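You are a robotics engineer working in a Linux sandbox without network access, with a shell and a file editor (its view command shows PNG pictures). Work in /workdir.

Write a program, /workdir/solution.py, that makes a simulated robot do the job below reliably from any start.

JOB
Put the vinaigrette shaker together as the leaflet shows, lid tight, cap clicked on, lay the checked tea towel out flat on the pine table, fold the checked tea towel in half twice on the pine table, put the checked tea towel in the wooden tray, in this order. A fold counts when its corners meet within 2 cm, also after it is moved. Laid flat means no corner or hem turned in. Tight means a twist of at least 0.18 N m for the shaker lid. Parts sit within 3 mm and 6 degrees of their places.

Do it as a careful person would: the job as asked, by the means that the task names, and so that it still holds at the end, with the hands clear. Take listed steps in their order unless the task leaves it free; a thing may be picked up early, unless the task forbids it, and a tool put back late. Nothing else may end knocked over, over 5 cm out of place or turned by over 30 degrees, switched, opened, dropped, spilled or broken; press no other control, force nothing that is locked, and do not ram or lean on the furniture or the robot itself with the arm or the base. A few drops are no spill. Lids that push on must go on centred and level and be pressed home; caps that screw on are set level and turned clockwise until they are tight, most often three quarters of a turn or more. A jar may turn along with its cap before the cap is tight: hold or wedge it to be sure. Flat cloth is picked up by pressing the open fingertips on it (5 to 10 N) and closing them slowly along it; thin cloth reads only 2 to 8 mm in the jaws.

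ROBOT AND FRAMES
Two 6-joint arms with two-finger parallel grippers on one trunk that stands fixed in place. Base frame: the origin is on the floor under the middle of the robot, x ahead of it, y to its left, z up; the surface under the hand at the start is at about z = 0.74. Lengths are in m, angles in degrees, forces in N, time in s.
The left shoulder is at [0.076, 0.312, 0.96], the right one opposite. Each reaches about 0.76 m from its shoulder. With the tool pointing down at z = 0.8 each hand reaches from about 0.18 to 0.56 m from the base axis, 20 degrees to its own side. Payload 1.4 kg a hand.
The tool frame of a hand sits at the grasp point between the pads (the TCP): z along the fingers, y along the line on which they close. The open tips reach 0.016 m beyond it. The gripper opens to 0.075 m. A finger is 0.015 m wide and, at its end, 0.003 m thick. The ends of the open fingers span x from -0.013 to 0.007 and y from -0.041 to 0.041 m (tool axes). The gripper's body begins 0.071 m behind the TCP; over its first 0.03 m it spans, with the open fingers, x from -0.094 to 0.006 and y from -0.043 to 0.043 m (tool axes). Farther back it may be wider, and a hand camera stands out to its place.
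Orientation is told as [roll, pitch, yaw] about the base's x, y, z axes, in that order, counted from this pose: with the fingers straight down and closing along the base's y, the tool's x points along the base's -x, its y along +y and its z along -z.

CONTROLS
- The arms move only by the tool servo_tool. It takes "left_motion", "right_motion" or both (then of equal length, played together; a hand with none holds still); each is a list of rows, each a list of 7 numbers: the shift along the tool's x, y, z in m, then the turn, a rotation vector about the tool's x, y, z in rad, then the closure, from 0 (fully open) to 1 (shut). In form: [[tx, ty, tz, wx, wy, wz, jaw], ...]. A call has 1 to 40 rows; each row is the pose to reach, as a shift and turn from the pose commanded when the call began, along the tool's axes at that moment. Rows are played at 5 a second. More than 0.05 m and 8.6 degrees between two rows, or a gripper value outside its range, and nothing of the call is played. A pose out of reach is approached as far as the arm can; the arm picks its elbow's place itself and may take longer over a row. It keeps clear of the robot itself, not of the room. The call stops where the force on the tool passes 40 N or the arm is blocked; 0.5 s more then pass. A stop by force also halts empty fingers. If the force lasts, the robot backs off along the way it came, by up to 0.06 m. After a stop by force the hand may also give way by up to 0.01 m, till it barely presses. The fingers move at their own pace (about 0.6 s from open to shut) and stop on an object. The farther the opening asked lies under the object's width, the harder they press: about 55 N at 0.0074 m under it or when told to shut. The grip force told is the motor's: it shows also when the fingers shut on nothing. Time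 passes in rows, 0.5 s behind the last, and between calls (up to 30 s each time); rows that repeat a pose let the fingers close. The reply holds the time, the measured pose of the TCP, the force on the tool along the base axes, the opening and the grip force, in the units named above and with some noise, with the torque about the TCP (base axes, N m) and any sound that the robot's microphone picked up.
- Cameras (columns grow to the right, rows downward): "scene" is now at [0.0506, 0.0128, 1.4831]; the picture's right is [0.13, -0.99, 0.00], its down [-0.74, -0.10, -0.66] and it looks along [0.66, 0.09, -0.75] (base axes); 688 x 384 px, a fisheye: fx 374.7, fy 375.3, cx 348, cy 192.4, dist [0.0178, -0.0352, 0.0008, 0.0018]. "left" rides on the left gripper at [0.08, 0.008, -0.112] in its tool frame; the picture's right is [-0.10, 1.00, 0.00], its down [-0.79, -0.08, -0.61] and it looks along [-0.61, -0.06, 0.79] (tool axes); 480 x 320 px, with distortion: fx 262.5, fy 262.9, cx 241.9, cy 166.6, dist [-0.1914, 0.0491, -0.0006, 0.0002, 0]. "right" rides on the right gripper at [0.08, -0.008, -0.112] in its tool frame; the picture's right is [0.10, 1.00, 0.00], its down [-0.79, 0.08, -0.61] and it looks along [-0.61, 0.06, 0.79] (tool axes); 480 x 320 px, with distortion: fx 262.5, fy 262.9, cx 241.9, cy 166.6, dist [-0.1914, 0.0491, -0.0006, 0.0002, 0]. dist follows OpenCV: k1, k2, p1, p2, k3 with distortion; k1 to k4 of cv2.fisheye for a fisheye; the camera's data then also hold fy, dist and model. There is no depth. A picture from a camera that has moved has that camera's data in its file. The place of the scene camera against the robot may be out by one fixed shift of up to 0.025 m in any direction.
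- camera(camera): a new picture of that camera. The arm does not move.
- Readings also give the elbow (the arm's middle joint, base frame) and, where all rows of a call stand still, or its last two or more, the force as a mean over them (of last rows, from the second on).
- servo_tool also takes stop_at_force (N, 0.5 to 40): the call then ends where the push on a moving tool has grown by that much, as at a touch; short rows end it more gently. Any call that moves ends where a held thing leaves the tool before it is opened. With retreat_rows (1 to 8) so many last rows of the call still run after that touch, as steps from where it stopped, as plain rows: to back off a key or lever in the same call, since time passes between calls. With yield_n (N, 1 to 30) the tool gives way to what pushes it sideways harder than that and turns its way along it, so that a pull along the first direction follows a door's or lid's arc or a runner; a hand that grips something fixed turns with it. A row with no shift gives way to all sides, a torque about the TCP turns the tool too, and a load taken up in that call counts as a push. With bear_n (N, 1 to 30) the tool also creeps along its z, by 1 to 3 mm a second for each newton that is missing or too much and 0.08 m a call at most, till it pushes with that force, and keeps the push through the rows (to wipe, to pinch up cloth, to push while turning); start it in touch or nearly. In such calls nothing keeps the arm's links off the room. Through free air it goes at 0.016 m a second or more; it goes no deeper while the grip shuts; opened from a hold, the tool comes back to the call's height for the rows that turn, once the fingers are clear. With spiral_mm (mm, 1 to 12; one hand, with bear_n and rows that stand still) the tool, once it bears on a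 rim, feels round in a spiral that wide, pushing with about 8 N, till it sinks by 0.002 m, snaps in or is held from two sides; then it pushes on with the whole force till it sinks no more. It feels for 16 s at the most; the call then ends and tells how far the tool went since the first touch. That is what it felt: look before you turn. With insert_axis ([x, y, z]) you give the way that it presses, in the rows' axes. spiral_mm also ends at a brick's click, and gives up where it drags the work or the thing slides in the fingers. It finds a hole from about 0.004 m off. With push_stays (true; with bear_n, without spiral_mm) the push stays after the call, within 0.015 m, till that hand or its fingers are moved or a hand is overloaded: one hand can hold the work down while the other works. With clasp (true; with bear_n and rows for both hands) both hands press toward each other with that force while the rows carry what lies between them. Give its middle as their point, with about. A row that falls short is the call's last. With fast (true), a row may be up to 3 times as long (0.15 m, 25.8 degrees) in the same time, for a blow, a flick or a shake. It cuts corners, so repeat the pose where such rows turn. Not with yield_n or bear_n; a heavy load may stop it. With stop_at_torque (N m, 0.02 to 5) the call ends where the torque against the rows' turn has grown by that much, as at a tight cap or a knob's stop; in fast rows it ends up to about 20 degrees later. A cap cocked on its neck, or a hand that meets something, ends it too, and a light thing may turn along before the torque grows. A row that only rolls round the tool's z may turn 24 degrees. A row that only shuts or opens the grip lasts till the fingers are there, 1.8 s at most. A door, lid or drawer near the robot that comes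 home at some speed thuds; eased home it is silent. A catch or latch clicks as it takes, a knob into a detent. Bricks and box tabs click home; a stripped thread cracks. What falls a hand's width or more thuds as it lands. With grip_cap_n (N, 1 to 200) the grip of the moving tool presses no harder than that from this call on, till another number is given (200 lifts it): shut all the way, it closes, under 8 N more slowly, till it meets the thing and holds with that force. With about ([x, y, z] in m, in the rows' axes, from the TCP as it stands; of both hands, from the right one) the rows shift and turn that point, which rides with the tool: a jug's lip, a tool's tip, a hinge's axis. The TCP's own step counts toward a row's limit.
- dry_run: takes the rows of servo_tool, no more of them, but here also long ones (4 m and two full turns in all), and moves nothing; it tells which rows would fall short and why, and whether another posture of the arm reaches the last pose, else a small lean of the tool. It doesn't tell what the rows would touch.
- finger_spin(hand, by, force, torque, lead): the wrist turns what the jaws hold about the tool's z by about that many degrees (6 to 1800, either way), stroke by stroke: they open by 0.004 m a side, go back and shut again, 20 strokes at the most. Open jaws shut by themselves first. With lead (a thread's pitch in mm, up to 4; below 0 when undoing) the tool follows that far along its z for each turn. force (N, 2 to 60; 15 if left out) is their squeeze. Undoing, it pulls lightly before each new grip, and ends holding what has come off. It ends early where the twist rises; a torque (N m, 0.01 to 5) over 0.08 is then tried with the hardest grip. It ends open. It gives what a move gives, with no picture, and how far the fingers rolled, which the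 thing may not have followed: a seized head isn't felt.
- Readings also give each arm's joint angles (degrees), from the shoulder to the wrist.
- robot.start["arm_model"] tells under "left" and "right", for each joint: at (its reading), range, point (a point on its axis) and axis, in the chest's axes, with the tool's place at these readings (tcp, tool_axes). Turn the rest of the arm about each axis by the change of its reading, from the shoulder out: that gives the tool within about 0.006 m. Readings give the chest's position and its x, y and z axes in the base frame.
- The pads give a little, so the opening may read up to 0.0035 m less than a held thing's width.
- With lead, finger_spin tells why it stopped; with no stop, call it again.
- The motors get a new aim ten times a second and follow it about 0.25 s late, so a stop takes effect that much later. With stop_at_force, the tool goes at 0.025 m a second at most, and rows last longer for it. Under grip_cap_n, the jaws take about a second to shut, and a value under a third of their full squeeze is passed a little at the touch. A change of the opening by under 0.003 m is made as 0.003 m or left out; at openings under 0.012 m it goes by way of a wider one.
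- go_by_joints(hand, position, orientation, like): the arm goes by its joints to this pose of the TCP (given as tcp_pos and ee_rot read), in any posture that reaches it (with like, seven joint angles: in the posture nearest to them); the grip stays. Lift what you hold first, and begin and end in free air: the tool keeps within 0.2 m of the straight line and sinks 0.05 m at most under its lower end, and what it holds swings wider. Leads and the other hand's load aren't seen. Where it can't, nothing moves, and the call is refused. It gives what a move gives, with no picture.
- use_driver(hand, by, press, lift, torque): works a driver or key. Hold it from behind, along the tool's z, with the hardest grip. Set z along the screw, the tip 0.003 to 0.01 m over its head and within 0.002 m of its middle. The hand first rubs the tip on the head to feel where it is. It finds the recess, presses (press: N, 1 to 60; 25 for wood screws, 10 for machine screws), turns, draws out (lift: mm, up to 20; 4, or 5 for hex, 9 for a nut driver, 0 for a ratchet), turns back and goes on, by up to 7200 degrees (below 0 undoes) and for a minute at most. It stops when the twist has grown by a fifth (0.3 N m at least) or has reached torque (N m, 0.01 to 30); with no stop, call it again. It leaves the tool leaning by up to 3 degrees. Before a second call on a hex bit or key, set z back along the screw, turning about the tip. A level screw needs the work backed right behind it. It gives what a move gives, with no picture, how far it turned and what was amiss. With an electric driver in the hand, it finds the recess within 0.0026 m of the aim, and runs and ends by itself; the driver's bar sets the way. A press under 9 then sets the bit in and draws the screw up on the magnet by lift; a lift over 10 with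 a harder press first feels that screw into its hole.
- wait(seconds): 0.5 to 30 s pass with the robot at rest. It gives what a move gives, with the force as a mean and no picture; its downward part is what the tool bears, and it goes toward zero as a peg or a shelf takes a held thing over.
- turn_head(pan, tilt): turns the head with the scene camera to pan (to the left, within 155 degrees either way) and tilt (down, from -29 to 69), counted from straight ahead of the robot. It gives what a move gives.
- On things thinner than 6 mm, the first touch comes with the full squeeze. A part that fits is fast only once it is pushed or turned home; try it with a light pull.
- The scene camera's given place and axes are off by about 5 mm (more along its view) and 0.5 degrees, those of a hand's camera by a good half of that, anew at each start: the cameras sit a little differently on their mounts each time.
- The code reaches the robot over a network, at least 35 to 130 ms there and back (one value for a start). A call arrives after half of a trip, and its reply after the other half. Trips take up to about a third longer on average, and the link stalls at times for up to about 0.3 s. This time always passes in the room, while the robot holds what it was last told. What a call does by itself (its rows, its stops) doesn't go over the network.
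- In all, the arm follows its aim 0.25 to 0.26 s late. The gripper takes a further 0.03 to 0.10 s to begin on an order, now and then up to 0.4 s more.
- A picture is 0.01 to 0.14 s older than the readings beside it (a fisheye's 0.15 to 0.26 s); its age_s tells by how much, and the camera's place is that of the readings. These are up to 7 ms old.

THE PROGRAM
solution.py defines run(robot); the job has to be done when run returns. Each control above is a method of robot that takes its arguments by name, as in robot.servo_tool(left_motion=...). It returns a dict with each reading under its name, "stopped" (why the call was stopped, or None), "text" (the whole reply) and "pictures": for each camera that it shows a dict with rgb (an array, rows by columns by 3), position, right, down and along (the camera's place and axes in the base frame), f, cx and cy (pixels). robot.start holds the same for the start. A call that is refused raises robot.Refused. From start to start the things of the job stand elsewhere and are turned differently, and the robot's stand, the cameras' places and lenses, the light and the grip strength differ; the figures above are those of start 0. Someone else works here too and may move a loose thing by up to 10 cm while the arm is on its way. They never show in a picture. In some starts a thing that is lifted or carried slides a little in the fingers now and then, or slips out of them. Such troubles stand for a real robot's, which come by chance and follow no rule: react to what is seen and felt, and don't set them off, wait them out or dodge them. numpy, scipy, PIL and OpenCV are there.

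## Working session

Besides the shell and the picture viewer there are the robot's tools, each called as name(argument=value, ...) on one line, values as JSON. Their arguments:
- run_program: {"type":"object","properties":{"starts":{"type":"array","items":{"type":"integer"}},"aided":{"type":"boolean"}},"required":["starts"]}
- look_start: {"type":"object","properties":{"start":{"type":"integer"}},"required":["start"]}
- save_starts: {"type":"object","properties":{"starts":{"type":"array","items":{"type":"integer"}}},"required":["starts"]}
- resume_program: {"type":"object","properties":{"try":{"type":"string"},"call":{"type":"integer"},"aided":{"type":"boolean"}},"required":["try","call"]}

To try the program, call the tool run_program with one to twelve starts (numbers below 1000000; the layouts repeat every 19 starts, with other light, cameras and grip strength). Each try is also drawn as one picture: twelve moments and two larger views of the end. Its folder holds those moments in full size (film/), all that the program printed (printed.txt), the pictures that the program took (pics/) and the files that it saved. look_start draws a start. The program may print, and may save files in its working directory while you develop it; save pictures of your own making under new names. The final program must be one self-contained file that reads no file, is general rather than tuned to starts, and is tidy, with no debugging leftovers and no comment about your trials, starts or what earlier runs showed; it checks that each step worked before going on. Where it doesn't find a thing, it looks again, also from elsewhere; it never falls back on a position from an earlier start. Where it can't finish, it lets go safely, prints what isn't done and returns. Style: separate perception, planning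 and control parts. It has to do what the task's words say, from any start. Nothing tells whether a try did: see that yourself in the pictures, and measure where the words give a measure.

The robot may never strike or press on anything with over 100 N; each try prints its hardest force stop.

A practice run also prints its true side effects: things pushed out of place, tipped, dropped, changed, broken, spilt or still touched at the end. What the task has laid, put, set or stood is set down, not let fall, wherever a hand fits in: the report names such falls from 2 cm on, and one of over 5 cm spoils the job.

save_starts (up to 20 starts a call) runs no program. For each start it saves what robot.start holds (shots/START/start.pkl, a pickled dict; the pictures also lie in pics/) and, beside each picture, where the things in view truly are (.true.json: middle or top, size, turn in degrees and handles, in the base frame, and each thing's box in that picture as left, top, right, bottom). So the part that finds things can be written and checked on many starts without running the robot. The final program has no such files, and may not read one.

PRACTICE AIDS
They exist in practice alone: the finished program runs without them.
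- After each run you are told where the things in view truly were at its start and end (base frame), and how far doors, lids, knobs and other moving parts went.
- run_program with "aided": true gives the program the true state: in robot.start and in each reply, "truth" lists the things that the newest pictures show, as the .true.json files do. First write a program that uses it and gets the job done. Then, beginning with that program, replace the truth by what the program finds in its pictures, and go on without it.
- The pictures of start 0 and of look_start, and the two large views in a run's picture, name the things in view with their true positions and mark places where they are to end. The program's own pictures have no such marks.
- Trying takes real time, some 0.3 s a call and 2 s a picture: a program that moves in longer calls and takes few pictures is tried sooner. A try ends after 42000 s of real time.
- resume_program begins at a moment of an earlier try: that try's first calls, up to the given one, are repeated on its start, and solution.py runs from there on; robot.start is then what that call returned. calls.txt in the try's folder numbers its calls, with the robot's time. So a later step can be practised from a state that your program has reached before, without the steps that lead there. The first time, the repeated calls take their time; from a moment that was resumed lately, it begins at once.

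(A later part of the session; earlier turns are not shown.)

```bash
cd /workdir/dev; ls; wc -l src/*; cat src/10_geometry.py src/20_view.py
```

```text
a.py
b.py
base0.py
base1.py
base2.py
build.py
c1.py
c2.py
c3.py
c4.py
c5.py
c6.py
cam.py
d1.py
d2.py
d3.py
d4.py
d5.py
data.py
dbg.py
ed.py
env.py
err.pkl
err_005_start17.pkl
err_005_start3.pkl
fake.py
fk.py
kin.py
mk.sh
mont.py
ortho.py
p0.py
p1.py
p10.py
p11.py
p12.py
p2.py
p3.py
p4.py
p5.py
p6.py
p7.py
p8.py
p9.py
q1.py
q2.py
q3.py
q4.py
q5.py
q6.py
src
t1.py
t2.py
t3.py
t4.py
t5.py
t6.py
t7.py
t8.py
t9.py
tr.sh
v1.py
v2.py
v3.py
v4.py
v5.py
v6.py
v7.py
v8.py
v9.py
x1.py
x10.py
x11.py
x12.py
x13.py
x14.py
x15.py
x2.py
x3.py
x4.py
x5.py
x6.py
x7.py
x8.py
x9.py
xd.py
xf.py
xg.py
xh.py
   203 src/10_geometry.py
   255 src/20_view.py
   104 src/22_calibration.py
    69 src/23_layout.py
   364 src/24_parts.py
   141 src/26_cloth.py
   282 src/30_planning.py
    77 src/32_cloth_planning.py
   254 src/40_control.py
    37 src/50_job.py
   343 src/52_shaker.py
   194 src/60_towel.py
  2323 total
"""Assembles the vinaigrette shaker, then lays out, folds and puts away the tea towel.

The file has five parts: geometry, perception (pictures to things), planning (things to
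poses), control (poses to calls on the robot) and the job itself. Lengths are in metres,
angles in degrees, and poses are true ones: the readings are corrected by a calibration
that the robot makes at the start.
"""
import contextlib
import itertools
import math
from dataclasses import dataclass, replace

import cv2
import numpy as np
from scipy import ndimage
from scipy.spatial import cKDTree
from scipy.spatial.transform import Rotation

TABLE = 0.74
UP = np.array([0.0, 0.0, 1.0])


class Trouble(Exception):
    """A step of the job did not work out."""


class Dropped(Trouble):
    """What a hand held has left it."""


# ======================================================================================
# Geometry
# ======================================================================================

def vec(*parts):
    return np.hstack(parts).astype(float)


def norm(v):
    return np.linalg.norm(v, axis=-1)


def unit(v):
    return v / np.maximum(norm(v), 1e-12)[..., None]


def heading(angle):
    """The level unit vector at this angle from the base's x."""
    return vec(math.cos(math.radians(angle)), math.sin(math.radians(angle)), 0)


def bearing(v):
    return math.degrees(math.atan2(v[1], v[0]))


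def wrap(angle, period=360):
    return (angle + period / 2) % period - period / 2


def angle_between(a, b):
    return math.degrees(math.acos(np.clip(unit(a) @ unit(b), -1, 1)))


def at_height(point, z):
    return vec(point[0], point[1], z)


def rotation(rotvec):
    """The matrix of a rotation vector given in degrees."""
    return cv2.Rodrigues(np.radians(np.asarray(rotvec, float)))[0]


def rotvec_of(matrix):
    return Rotation.from_matrix(matrix).as_rotvec(degrees=True)


def rotation_between(a, b):
    return rotation(unit(np.cross(a, b)) * angle_between(a, b))


def cross2(a, b):
    return a[..., 0] * b[..., 1] - a[..., 1] * b[..., 0]


FINGERS_DOWN = np.diag([-1.0, 1.0, -1.0])


def tool_axes(yaw, lean=0.0, toward=None):
    """Fingers down, turned by yaw, then their tips leant toward a bearing (yaw if none)."""
    side = np.cross(heading(yaw if toward is None else toward), UP)
    return rotation(side * lean) @ rotation(UP * yaw) @ FINGERS_DOWN


@dataclass
class Pose:
    p: np.ndarray
    R: np.ndarray

    def shifted(self, shift):
        return Pose(self.p + shift, self.R)

    def raised(self, height):
        return self.shifted(UP * height)

    def backed(self, distance):
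        return self.shifted(-self.R[:, 2] * distance)

    def turned(self, turn, about):
        return Pose(about + turn @ (self.p - about), turn @ self.R)

    def toward(self, other, share):
        return Pose(self.p + (other.p - self.p) * share,
                    self.R @ rotation(rotvec_of(self.R.T @ other.R) * share))

    def to_base(self, points):
        return self.p + points @ self.R.T

    def to_local(self, points):
        return (points - self.p) @ self.R

    def then(self, local):
        return Pose(self.to_base(local.p), self.R @ local.R)

    def inverse(self):
        return Pose(-self.p @ self.R, self.R.T)


class Chain:
    """The kinematics of one arm, with its joints' stiffness and friction."""

    LOW = np.array([-148.0, -88, 35, -88, -88, -118])
    HIGH = np.array([148.0, 118, 175, 88, 88, 118])
    AXES = np.array([[0.0, 0, 1], [0, 1, 0], [0, 1, 0], [0, 1, 0], [0, 0, 1], [1, 0, 0]])
    LINKS = np.array([[0.02, 0, 0], [0, 0, 0.264], [0.245, 0, 0.06], [0.074, 0, 0], [0, 0, 0],
                      [0.1663, 0, -0.044]])
    ZERO = np.array([0.0, 0, 90, 0, 0, 0])
    FLANGE = np.array([[0.0, 0, 1], [0, 1, 0], [-1, 0, 0]])
    STIFFNESS = np.radians([80.0, 75, 80, 14, 10, 10])

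    def __init__(self, side):
        self.base = vec(0.06, 0.3 * side, 0.96)

    def frames(self, q):
        """The tool's pose, and a point on each joint's axis with that axis."""
        p, R, points, axes = self.base, np.eye(3), [], []
        for axis, angle, link in zip(self.AXES, q - self.ZERO, self.LINKS):
            points.append(p)
            axes.append(R @ axis)
            R = R @ rotation(axis * angle)
            p = p + R @ link
        return Pose(p, R @ self.FLANGE), np.array(points), np.array(axes)

    def forward(self, q):
        return self.frames(q)[0]

    def inverse(self, pose):
        """The joint angles for a pose, or None where it is too far away."""
        wrist = pose.p - pose.R @ vec(0.044, 0, 0.1663) - self.base
        pan = bearing(wrist)
        local = rotation(-UP * pan) @ pose.R
        yaw = math.asin(min(max(local[1, 2], -1), 1))
        pitch = math.atan2(-local[2, 2], local[0, 2])
        hand = rotation((0, math.degrees(pitch), 0)) @ rotation(UP * math.degrees(yaw))
        rest = hand.T @ local @ self.FLANGE.T
        out = math.hypot(wrist[0], wrist[1]) - 0.02 - 0.074 * math.cos(pitch)
        up = wrist[2] + 0.074 * math.sin(pitch)
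        upper, fore = 0.264, math.hypot(0.245, 0.06)
        cosine = (out * out + up * up - upper * upper - fore * fore) / (2 * upper * fore)
        if abs(cosine) > 1:
            return None
        bend = math.acos(cosine)
        shoulder = math.atan2(out, up) - math.atan2(fore * math.sin(bend), upper + fore * cosine)
        elbow = bend + math.atan2(0.06, 0.245)
        return np.degrees([math.radians(pan), shoulder, elbow, pitch - shoulder - elbow + math.pi / 2,
                           yaw, math.atan2(rest[2, 1], rest[1, 1])])

    def true_pose(self, q, errors):
        """Where the tool is at a reading, given six joint offsets and the base's shift (mm)."""
        return self.forward(q + errors[:6] + self._sag(q)).shifted(errors[6:9] / 1000)

    def reading_for(self, pose, errors):
        q = self.inverse(pose.shifted(-errors[6:9] / 1000))
        return None if q is None else q - errors[:6] - self._sag(q - errors[:6])

    @staticmethod
    def _sag(q):
        """The wrist droops as the hand is held out."""
        return vec(0, 0, 0, 0.65 * math.sin(math.radians(q[1] + q[2] + q[3])), 0, 0)

    def margin(self, q):
        return -99.0 if q is None else min((q - self.LOW).min(), (self.HIGH - q).min())

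    def deflection(self, q, force):
        """How far the joints' aims have to lead for the tool to push with this force."""
        pose, points, axes = self.frames(q)
        return np.cross(axes, pose.p - points) @ force / self.STIFFNESS

    def play(self, q):
        """How far each joint trails its aim by friction. The shoulder's grows with its load."""
        pose, points, axes = self.frames(q)
        lever = np.cross(points[[2, 3, 5]] - points[1], -UP) @ axes[1]
        load = abs(lever @ (10.8, 7.1, 13.0))
        return vec(0.42, 0.33 + 0.11 * load, 0.88, 0.85, 0.7, 0.8)


# ======================================================================================
# Perception
# ======================================================================================

def camera_pose(picture):
    """The camera's pose as the robot reports it."""
    u, _, v = np.linalg.svd(np.array([picture["right"], picture["down"], picture["along"]], float).T)
    return Pose(vec(picture["position"]), u @ v)


def corrected(pose, error):
    """A camera's pose after a shift (mm) and a turn about its own axes (degrees)."""
    return Pose(pose.p + error[:3] / 1000, pose.R @ rotation(error[3:]))


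class View:
    """A picture with its camera. One from a hand also knows that hand's joints and pose."""

    def __init__(self, picture, pose, q=None, hand=None):
        self.rgb = np.asarray(picture["rgb"])
        self.pose, self.rated_pose, self.q, self.hand = pose, camera_pose(picture), q, hand
        self.focal = vec(picture["f"], picture["fy"])
        self.centre = vec(picture["cx"], picture["cy"])
        self.dist = vec(picture["dist"])
        self.fisheye = picture["model"] == "fisheye"
        trace_view(self)  #DBG

    def smooth(self, sigma=0.7):
        return cv2.GaussianBlur(self.rgb.astype(np.float32), (0, 0), sigma)

    def project(self, points, pose=None):
        """The pixels of points; those far outside the field of view land off the picture."""
        x, y, z = np.moveaxis((pose or self.pose).to_local(np.asarray(points, float)), -1, 0)
        k, off_axis = self.dist, np.hypot(x, y)
        if self.fisheye:
            angle = np.arctan2(off_axis, z)
            a2 = angle * angle
            scale = angle * (1 + a2 * (k[0] + a2 * (k[1] + a2 * (k[2] + a2 * k[3])))) / np.maximum(off_axis, 1e-9)
            return np.stack([x * scale, y * scale], -1) * self.focal + self.centre
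        depth = np.maximum(z, off_axis / 2 + 1e-6)
        x, y = x / depth, y / depth
        r2 = x * x + y * y
        scale = 1 + r2 * (k[0] + r2 * (k[1] + r2 * k[4]))
        return np.stack([x * scale + 2 * k[2] * x * y + k[3] * (r2 + 2 * x * x),
                         y * scale + 2 * k[3] * x * y + k[2] * (r2 + 2 * y * y)], -1) * self.focal + self.centre

    def rays(self, pixels):
        pixels = np.ascontiguousarray(pixels, float)
        matrix = np.array([[self.focal[0], 0, self.centre[0]], [0, self.focal[1], self.centre[1]], [0, 0, 1]])
        flat = pixels.reshape(-1, 1, 2)
        if self.fisheye:
            plane = cv2.fisheye.undistortPoints(flat, matrix, self.dist)
        else:
            plane = cv2.undistortPointsIter(flat, matrix, self.dist, None, None, (3, 30, 1e-8))
        rays = unit(np.c_[plane.reshape(-1, 2), np.ones(len(flat))]) @ self.pose.R.T
        return rays.reshape(pixels.shape[:-1] + (3,))

    def on_level(self, pixels, z):
        rays = self.rays(pixels)
        return self.pose.p + rays * ((z - self.pose.p[2]) / np.minimum(rays[..., 2], -0.02))[..., None]

    def shows(self, pixels, border=2):
        height, width = self.rgb.shape[:2]
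        return ((pixels >= border) & (pixels <= (width - 1 - border, height - 1 - border))).all(-1)

    def from_above(self, image, grid, z=TABLE):
        """An image of this view, resampled onto a level grid; zero where it shows nothing."""
        pixels = self.project(grid.points(z)).astype(np.float32)
        return cv2.remap(image, pixels[..., 0], pixels[..., 1], cv2.INTER_LINEAR)


@dataclass
class Grid:
    """A map of a part of the table: rows run along x, columns along y."""
    x: tuple
    y: tuple
    cell: float

    @property
    def shape(self):
        return tuple(round((high - low) / self.cell) for low, high in (self.x, self.y))

    def points(self, z):
        xs, ys = (low + np.arange(count) * self.cell for (low, _), count in zip((self.x, self.y), self.shape))
        return np.stack(np.broadcast_arrays(xs[:, None], ys[None, :], z), -1)

    def place(self, cells):
        return np.asarray(cells) * self.cell + (self.x[0], self.y[0])

    def cells(self, places):
        return (np.asarray(places)[..., :2] - (self.x[0], self.y[0])) / self.cell


WORKTOP = Grid((0.16, 0.80), (-0.76, 0.66), 0.004)


def sample(image, pixels):
    return ndimage.map_coordinates(image, [pixels[..., 1], pixels[..., 0]], order=1, mode="nearest")


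def disc(radius):
    return cv2.getStructuringElement(cv2.MORPH_ELLIPSE, (2 * radius + 1, 2 * radius + 1))


def grown(mask, radius):
    """A mask grown by so many pixels, or shrunk if the radius is negative."""
    operation = cv2.dilate if radius > 0 else cv2.erode
    return operation(mask.astype(np.uint8), disc(abs(radius))) > 0


class Colours:
    """Colour cues of a view, taken against the pine so that light and colour cast drop out."""

    def __init__(self, view):
        self.image = view.smooth()
        logs = np.log(self.image + 3)
        blue, green = logs[..., 2] - logs[..., 0], logs[..., 1] - logs[..., 0]
        top = self.image.max(2)
        pine = (blue < -0.55) & (green > 0.55 * blue) & (green < -0.05) & (top > 40)
        pine &= top > 0.75 * np.median(top[pine]) if pine.any() else pine
        if pine.sum() < 200:
            self.pine, pine_blue, pine_green = np.percentile(top, 70), -0.95, -0.33
        else:
            self.pine, pine_blue, pine_green = (np.median(cue[pine]) for cue in (top, blue, green))
        self.brightness = top / self.pine
        self.blue, self.green = blue - pine_blue, green - pine_green
        self.dark = self.brightness < 0.3
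        self.pale = np.clip(self.blue / 0.8, 0, 1)
        self.dim = (math.log(self.pine) + pine_green - logs[..., 1]) / 0.5
        self.red = 0.33 * self.blue - self.green
        self.cloth = (self.blue - self.green) / 0.42


def steepest_fall(image, pixels, normals, reach):
    """Where along each normal an image falls most steeply: the offsets and the falls."""
    offsets = np.arange(-reach - 2, reach + 2.01, 0.5)
    profiles = sample(image, pixels[:, None] + normals[:, None] * offsets[:, None])
    falls = profiles[:, :-6] - profiles[:, 6:]
    middles = offsets[3:-3]
    best = np.argmax(falls * (1 - 0.3 * (middles / (reach + 1)) ** 2), axis=1)
    near = np.clip(best[:, None] + np.arange(-1, 7), 0, len(offsets) - 2)
    weights = np.take_along_axis(np.maximum(-np.diff(profiles), 0), near, 1) ** 2 + 1e-12
    return (weights * (offsets[near] + 0.25)).sum(1) / weights.sum(1), falls[np.arange(len(best)), best]


def robust_fit(misses, priors, x, spread, scale, weight=1.0):
    """One linearised least-squares step in which misses well over `scale` count for little."""
    def linearised(function):
        value = function(x)
        return value, np.array([(function(x + step) - value) / 0.01 for step in np.diag(0.01 * spread)]).T

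    (miss, slope), (prior, prior_slope) = linearised(misses), linearised(priors)
    step = np.zeros(len(x))
    for _ in range(12):
        weights = (weight / scale) ** 2 / (1 + ((miss + slope @ step) / scale) ** 2)
        step = -np.linalg.solve(slope.T * weights @ slope + prior_slope.T @ prior_slope,
                                slope.T * weights @ miss + prior_slope.T @ prior)
    return x + step * spread


@dataclass
class Slab:
    """A rectangular thing on the table; yaw is the bearing of its length."""
    centre: np.ndarray
    yaw: float
    size: tuple

    @property
    def axes(self):
        return np.array([heading(self.yaw)[:2], heading(self.yaw + 90)[:2]])

    def at(self, along, across, z=TABLE):
        """The point that lies so far from the centre, along the length and to the left of it."""
        return vec(self.centre + (along, across) @ self.axes, z)

    def corners(self):
        return self.centre + np.array([[-1, -1], [1, -1], [1, 1], [-1, 1]]) * self.size / 2 @ self.axes

    def distance(self, points):
        """The level distance of points from the outline, negative inside."""
        beyond = abs((np.asarray(points)[..., :2] - self.centre) @ self.axes.T) - np.divide(self.size, 2)
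        return norm(np.maximum(beyond, 0)) + np.minimum(beyond.max(-1), 0)

    def outline(self, spacing, inset=0.0):
        """Points along the four sides, less an inset at the corners, with their outward normals."""
        corners, points, normals = self.corners(), [], []
        for a, b in zip(corners, np.roll(corners, -1, 0)):
            along = unit(b - a)
            steps = np.linspace(inset, norm(b - a) - inset, int(norm(b - a) / spacing + 0.01))
            points.append(a + steps[:, None] * along)
            normals.append(np.tile((along[1], -along[0]), (len(steps), 1)))
        return np.vstack(points), np.vstack(normals)


def best_rectangle(inside, around, grid, size, yaws):
    """The rectangle that is best filled by one map and ringed by another, with its score."""
    span = int(norm(vec(size)) / 2 / grid.cell) + 6
    offsets = (np.indices((2 * span + 1,) * 2).transpose(1, 2, 0) - span) * grid.cell
    best = (-np.inf, None)
    for yaw in yaws:
        distance = Slab(np.zeros(2), yaw, size).distance(offsets)
        score = 0
        for image, zone in ((inside, (distance < 0) & (distance > -0.03)), (around, (distance > 0) & (distance < 0.016))):
            score = score + cv2.filter2D(image.astype(np.float32), -1, (zone / zone.sum()).astype(np.float32),
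                                         borderType=cv2.BORDER_CONSTANT)
        cell = np.unravel_index(score.argmax(), score.shape)
        if score[cell] / 2 > best[0]:
            best = (score[cell] / 2, Slab(grid.place(cell), float(yaw), size))
    return best


BOARD_SIZE, BOARD_HEIGHT = (0.24, 0.17), 0.007
TRAY_SIZE, TRAY_HEIGHT, TRAY_FLOOR = (0.305, 0.235), 0.03, 0.005


def find_board(view):
    """The white prep board, roughly, or None."""
    colours = Colours(view)
    lit = view.from_above((~colours.dark).astype(np.float32), WORKTOP, TABLE + 0.005)
    pale = view.from_above(colours.pale, WORKTOP, TABLE + 0.005)
    score, board = best_rectangle(lit * (pale > 0.6), lit * (pale < 0.4), WORKTOP, BOARD_SIZE, range(-90, 90, 3))
    return board if score > 0.7 else None


def find_tray(view):
    """The tray, which is darker and redder than the pine, roughly, or None."""
    colours = Colours(view)
    wood, redder, dark, dim = (view.from_above(image.astype(np.float32), WORKTOP, TABLE + TRAY_HEIGHT / 2) for image in (
        colours.cloth < 0.55, colours.red - 0.13 * np.minimum(colours.blue, 0) > 0.032, colours.dark, colours.dim))
    tray = wood * (0.7 * np.clip(dim, 0, 1.6) + 0.5 * grown(grown(redder > 0.5, -2), 5))
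    hidden = grown(grown(dark > 0.5, -3), 4)
    score, tray = best_rectangle(np.where(hidden, 0.8, tray), np.where(hidden, 0.6, 1 - tray), WORKTOP, TRAY_SIZE,
                                 range(-90, 90, 2))
    trace("tray", score)  #DBG
    return tray if score > 0.65 else None


def fingertip_pixels(view, mount):
    """The pixels of the two open fingers' ends, seen dark against whatever lies behind them."""
    brightness, found = view.smooth().max(2), []
    for u, v in view.project(FINGER_ENDS, mount).astype(int):
        window = cv2.resize(brightness[v - 28:v + 28, u - 28:u + 28], None, fx=4, fy=4)
        finger = window < (np.percentile(window, 3) + np.percentile(window[:56], 30)) / 2
        labels, count = ndimage.label(finger)
        if not count:
            return np.full((2, 2), np.nan)
        rows, columns = np.nonzero(labels == 1 + np.argmax(np.bincount(labels.ravel())[1:]))
        end = rows < rows.min() + 8
        found.append(vec(u - 28.5 + (columns[end].mean() + 0.5) / 4, v - 28.5 + rows.min() / 4))
    return np.array(found)


FINGER_ENDS = np.array([[0.007, -0.039, 0.016], [0.007, 0.039, 0.016]])
```

```bash
cd /workdir/dev; cat src/26_cloth.py src/23_layout.py
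```

```text
CLOTH = Grid((0.15, 0.72), (-0.76, 0.5), 0.002)
CLOTH_LEVEL = TABLE + 0.002
CHECK = 0.04


@dataclass
class Corner:
    """A corner of the cloth's outline: its tip, its bisector and the angle between its sides."""
    tip: np.ndarray
    inward: np.ndarray
    angle: float = 90


def contour_of(mask, grid):
    """The outline of a mask, anticlockwise, with a point every millimetre."""
    contours, _ = cv2.findContours(mask.astype(np.uint8), cv2.RETR_EXTERNAL, cv2.CHAIN_APPROX_NONE)
    if not contours or cv2.contourArea(max(contours, key=len)) * grid.cell ** 2 < 4e-4:
        return np.zeros((0, 2))
    points = ndimage.gaussian_filter1d(grid.place(max(contours, key=len)[:, 0, ::-1]), 1.2, axis=0, mode="wrap")
    points = np.vstack([points, points[:1]])
    marks = np.r_[0, np.cumsum(norm(np.diff(points, axis=0)))]
    points = np.array([np.interp(np.arange(0, marks[-1], 0.001), marks, column) for column in points.T]).T
    return points if cross2(points, np.roll(points, -1, 0)).sum() > 0 else points[::-1]


def line_through(points):
    """A point on the line that fits the points best, and its direction from first to last."""
    way = np.linalg.svd(points - points.mean(0), full_matrices=False)[2][0]
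    return points.mean(0), way * np.sign(way @ (points[-1] - points[0]))


def corners_of(contour, reach=35, bluntest=135):
    """The jutting corners of a contour, judged by `reach` millimetres of each side."""
    if len(contour) < 3 * reach:
        return []
    back, ahead = (unit(np.roll(contour, shift, 0) - contour) for shift in (reach, -reach))
    angles = np.degrees(np.arctan2(cross2(ahead, back), (ahead * back).sum(1))) % 360
    corners = []
    for index in np.flatnonzero((angles == ndimage.minimum_filter1d(angles, reach + 1, mode="wrap")) & (angles < bluntest)):
        (a, u), (b, v) = (line_through(contour.take(index + way * np.arange(6, reach + 1), 0, mode="wrap"))
                          for way in (1, -1))
        tip = a + u * cross2(b - a, v) / max(cross2(u, v), 1e-6)
        if norm(tip - contour[index]) > 0.008:
            tip, u, v = contour[index], ahead[index], back[index]
        corners.append(Corner(vec(tip, TABLE), vec(unit(u + v), 0), angle_between(u, v)))
    return corners


def checks_in(red, mask, grid):
    """The middles of the red squares in which the towel's stripes cross."""
    red = ndimage.gaussian_filter(red, 0.0028 / grid.cell)
    peaks = np.argwhere((red == ndimage.maximum_filter(red, round(0.016 / grid.cell) | 1)) & mask & (red > 0.2))
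    peaks = peaks[((peaks > 0) & (peaks < np.array(red.shape) - 1)).all(1)]
    if not len(peaks):
        return np.zeros((0, 2))
    peaks = peaks[red[tuple(peaks.T)] > 0.62 * np.percentile(red[tuple(peaks.T)], 80)]
    middle = red[tuple(peaks.T)]
    sides = np.array([[red[tuple((peaks + way * step).T)] for step in np.eye(2, dtype=int)] for way in (-1, 1)])
    return grid.place(peaks + ((sides[1] - sides[0]) / np.maximum(4 * middle - 2 * sides.sum(0), 1e-6)).T)


class Weave:
    """A run of checks that belong to one unbroken piece of the cloth, grown from one of them.

    `weft` holds their places on the cloth itself and `points` those on the table.
    """

    def __init__(self, checks, seed, yaw, slack=0.007):
        self.weft, self.points = np.zeros((0, 2)), np.zeros((0, 2))
        if not len(checks):
            return
        tree, self.axes = cKDTree(checks), np.array([heading(yaw)[:2], heading(yaw + 90)[:2]])
        taken = {(0, 0): tree.query(seed[:2])[1]}
        while len(taken) > len(self.points):
            self.weft, self.points = CHECK * np.array(list(taken)), checks[list(taken.values())]
            for cell in sorted({(i + a, j + b) for i, j in taken for a, b in ((1, 0), (-1, 0), (0, 1), (0, -1))} - set(taken)):
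                miss, index = tree.query(self.place(CHECK * vec(cell)))
                if miss < slack and index not in taken.values():
                    taken[cell] = index

    def _near(self, spot):
        """The affine map from the cloth to the table that holds about a spot on the cloth."""
        offsets = self.weft - spot
        weights = 1 / (1 + (norm(offsets) / 0.05) ** 4)
        design = np.c_[offsets, np.ones(len(offsets))]
        stiff = np.diag([1, 1, 0]) * 2e-4 * weights.max()
        return np.linalg.solve(design.T * weights @ design + stiff,
                               design.T * weights @ self.points + stiff[:, :2] @ self.axes)

    def place(self, spot):
        """Where a spot of the cloth lies on the table."""
        return self._near(spot)[2]

    def spot(self, place):
        """Which spot of the cloth lies at a place on the table."""
        spot = self.weft[np.argmin(norm(self.points - place[:2]))]
        for _ in range(2):
            local = self._near(spot)
            spot = spot + np.linalg.solve(local[:2].T, place[:2] - local[2])
        return spot


class Cloth:
    """The towel as one view shows it, taken to lie on the table."""

    def __init__(self, view, layout, grid=CLOTH):
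        colours = Colours(view)
        self.grid, self.mask = grid, layout.towel(view, grid)
        self.contour = contour_of(self.mask, grid)
        self.area = self.mask.sum() * grid.cell ** 2
        self.checks = checks_in(view.from_above(colours.red, grid, CLOTH_LEVEL), self.mask, grid)
        shown = view.from_above((~colours.dark).astype(np.float32), grid) > 0.9
        shown[[0, -1]] = shown[:, [0, -1]] = False
        shown = grown(shown, -round(0.01 / grid.cell))
        self.corners = [corner for corner in corners_of(self.contour)
                        if ndimage.map_coordinates(shown, grid.cells(corner.tip)[:, None], order=0)[0]]

    def corner_near(self, guess, within):
        """The corner that is most like an expected one, or None."""
        return best((norm(corner.tip - guess.tip) + angle_between(corner.inward, guess.inward) / 3000, corner)
                    for corner in self.corners
                    if norm(corner.tip - guess.tip) < within and angle_between(corner.inward, guess.inward) < 60)

    def tip_toward(self, way, near=None, within=1.0):
        """The part of the outline that juts out farthest this way, or None."""
        points = self.contour if near is None else self.contour[norm(self.contour - near[:2]) < within]
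        if not len(points):
            return None
        tip = vec(points[np.argmax(points @ way[:2])], TABLE)
        cells = self.grid.points(TABLE)[self.mask]
        return Corner(tip, unit(cells[norm(cells - tip) < 0.035].mean(0) - tip))

    def weave_at(self, corner, slack=0.007):
        """The checks that run on from a corner, along its sides."""
        return Weave(self.checks, corner.tip + 0.035 * corner.inward, bearing(corner.inward) - 45, slack)


def patch(point, reach=0.1):
    return Grid((point[0] - reach, point[0] + reach), (point[1] - reach, point[1] + reach), 0.001)


def largest_piece(mask, weight=None):
    labels, count = ndimage.label(mask)
    if not count:
        return mask
    return labels == 1 + np.argmax(ndimage.sum(mask if weight is None else weight, labels, range(1, count + 1)))


def convex_hull(mask):
    hull = np.zeros(mask.shape, np.uint8)
    if mask.any():
        cv2.fillConvexPoly(hull, cv2.convexHull(cv2.findNonZero(mask.astype(np.uint8))), 1)
    return hull > 0


def towel_mask(view, grid, white_ground, board=None, z=TABLE + 0.002):
    """The cells that the towel covers.

    Over `white_ground` only its red tells it from the rest; over the cells of the `board`, its warmer white too.
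    """
    colours, reach = Colours(view), round(0.016 / grid.cell)
    lit = view.from_above((colours.brightness > 0.2).astype(np.float32), grid, z) > 0.9
    cloth, red, blue = (view.from_above(cue, grid, z) for cue in (colours.cloth, colours.red, colours.blue))
    checks = lit & (cloth > 0.55) & (red > 0.075)
    body = grown(grown(checks, reach), -reach)
    body = largest_piece(grown(grown(body, -1), 1))
    if board is not None and (board & lit & ~grown(body, reach)).sum() > 50 and body.any():
        levels = np.median(blue[board & lit & ~grown(body, reach)]), np.percentile(blue[body], 90)
        white_ground = white_ground & ~(board & (blue < np.mean(levels)) & (levels[0] > levels[1] + 0.07))
    mask = body | lit & (cloth > 0.55) & (red > -0.06) & grown(body, 2 * reach) & ~white_ground
    return ndimage.binary_fill_holes(largest_piece(grown(grown(mask, -2), 2) | body, body))


class Layout:
    """What stays put on the table, as maps on the WORKTOP grid."""

    def __init__(self, view, board, tray):
        self.board, self.tray = board, tray
        colours, points = Colours(view), WORKTOP.points(TABLE)
        cloth = view.from_above(colours.cloth, WORKTOP)
        lit = view.from_above(colours.brightness, WORKTOP) > 0.35
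        pine = grown(grown(lit & (cloth < 0.45), -3), 3)
        rows = pine[(points[:, 0, 0] > 0.2) & (points[:, 0, 0] < 0.6)].mean(0) > 0.15
        self.table = convex_hull(np.tile(rows, (len(points), 1)))
        on_board = board.distance(points) < 0.008
        towel = towel_mask(view, WORKTOP, on_board | (points[..., 0] > 0.6))
        paper = grown(grown(lit & (cloth > 0.7) & self.table & (points[..., 0] > 0.56) & ~grown(towel, 1), -9), 9)
        self.leaflet = convex_hull(largest_piece(paper)) if paper.sum() > 300 else points[..., 0] > 0.62
        self.leaflet = convex_hull(self.leaflet | np.roll(self.leaflet, 2, 0) & (points[..., 0] > 0.6))
        self.heap = towel_mask(view, WORKTOP, np.ones(WORKTOP.shape, bool))
        self.bare = self.table & ~self.leaflet & (tray.distance(points) > 0)
        self.bare[[0, -1]] = self.bare[:, [0, -1]] = False
        self.heights = np.maximum.reduce([
            BOARD_HEIGHT * (board.distance(points) < 0),
            TRAY_HEIGHT * (abs(tray.distance(points) + 0.003) < 0.008),
            np.minimum(3.2 * WORKTOP.cell * ndimage.distance_transform_edt(self.leaflet) + 0.03, 0.27) * self.leaflet])

    @staticmethod
    def at(points, image):
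        """The values of a WORKTOP map under these points."""
        cells = np.moveaxis(WORKTOP.cells(points), -1, 0)
        return ndimage.map_coordinates(image.astype(np.float32), cells, order=0, mode="nearest")

    def towel(self, view, grid):
        points = grid.points(0)
        edge = self.board.distance(points)
        white = (edge < 0.005) | (self.at(points, grown(self.leaflet, 1) | ~self.table) > 0)
        return towel_mask(view, grid, white, edge < -0.004)
```

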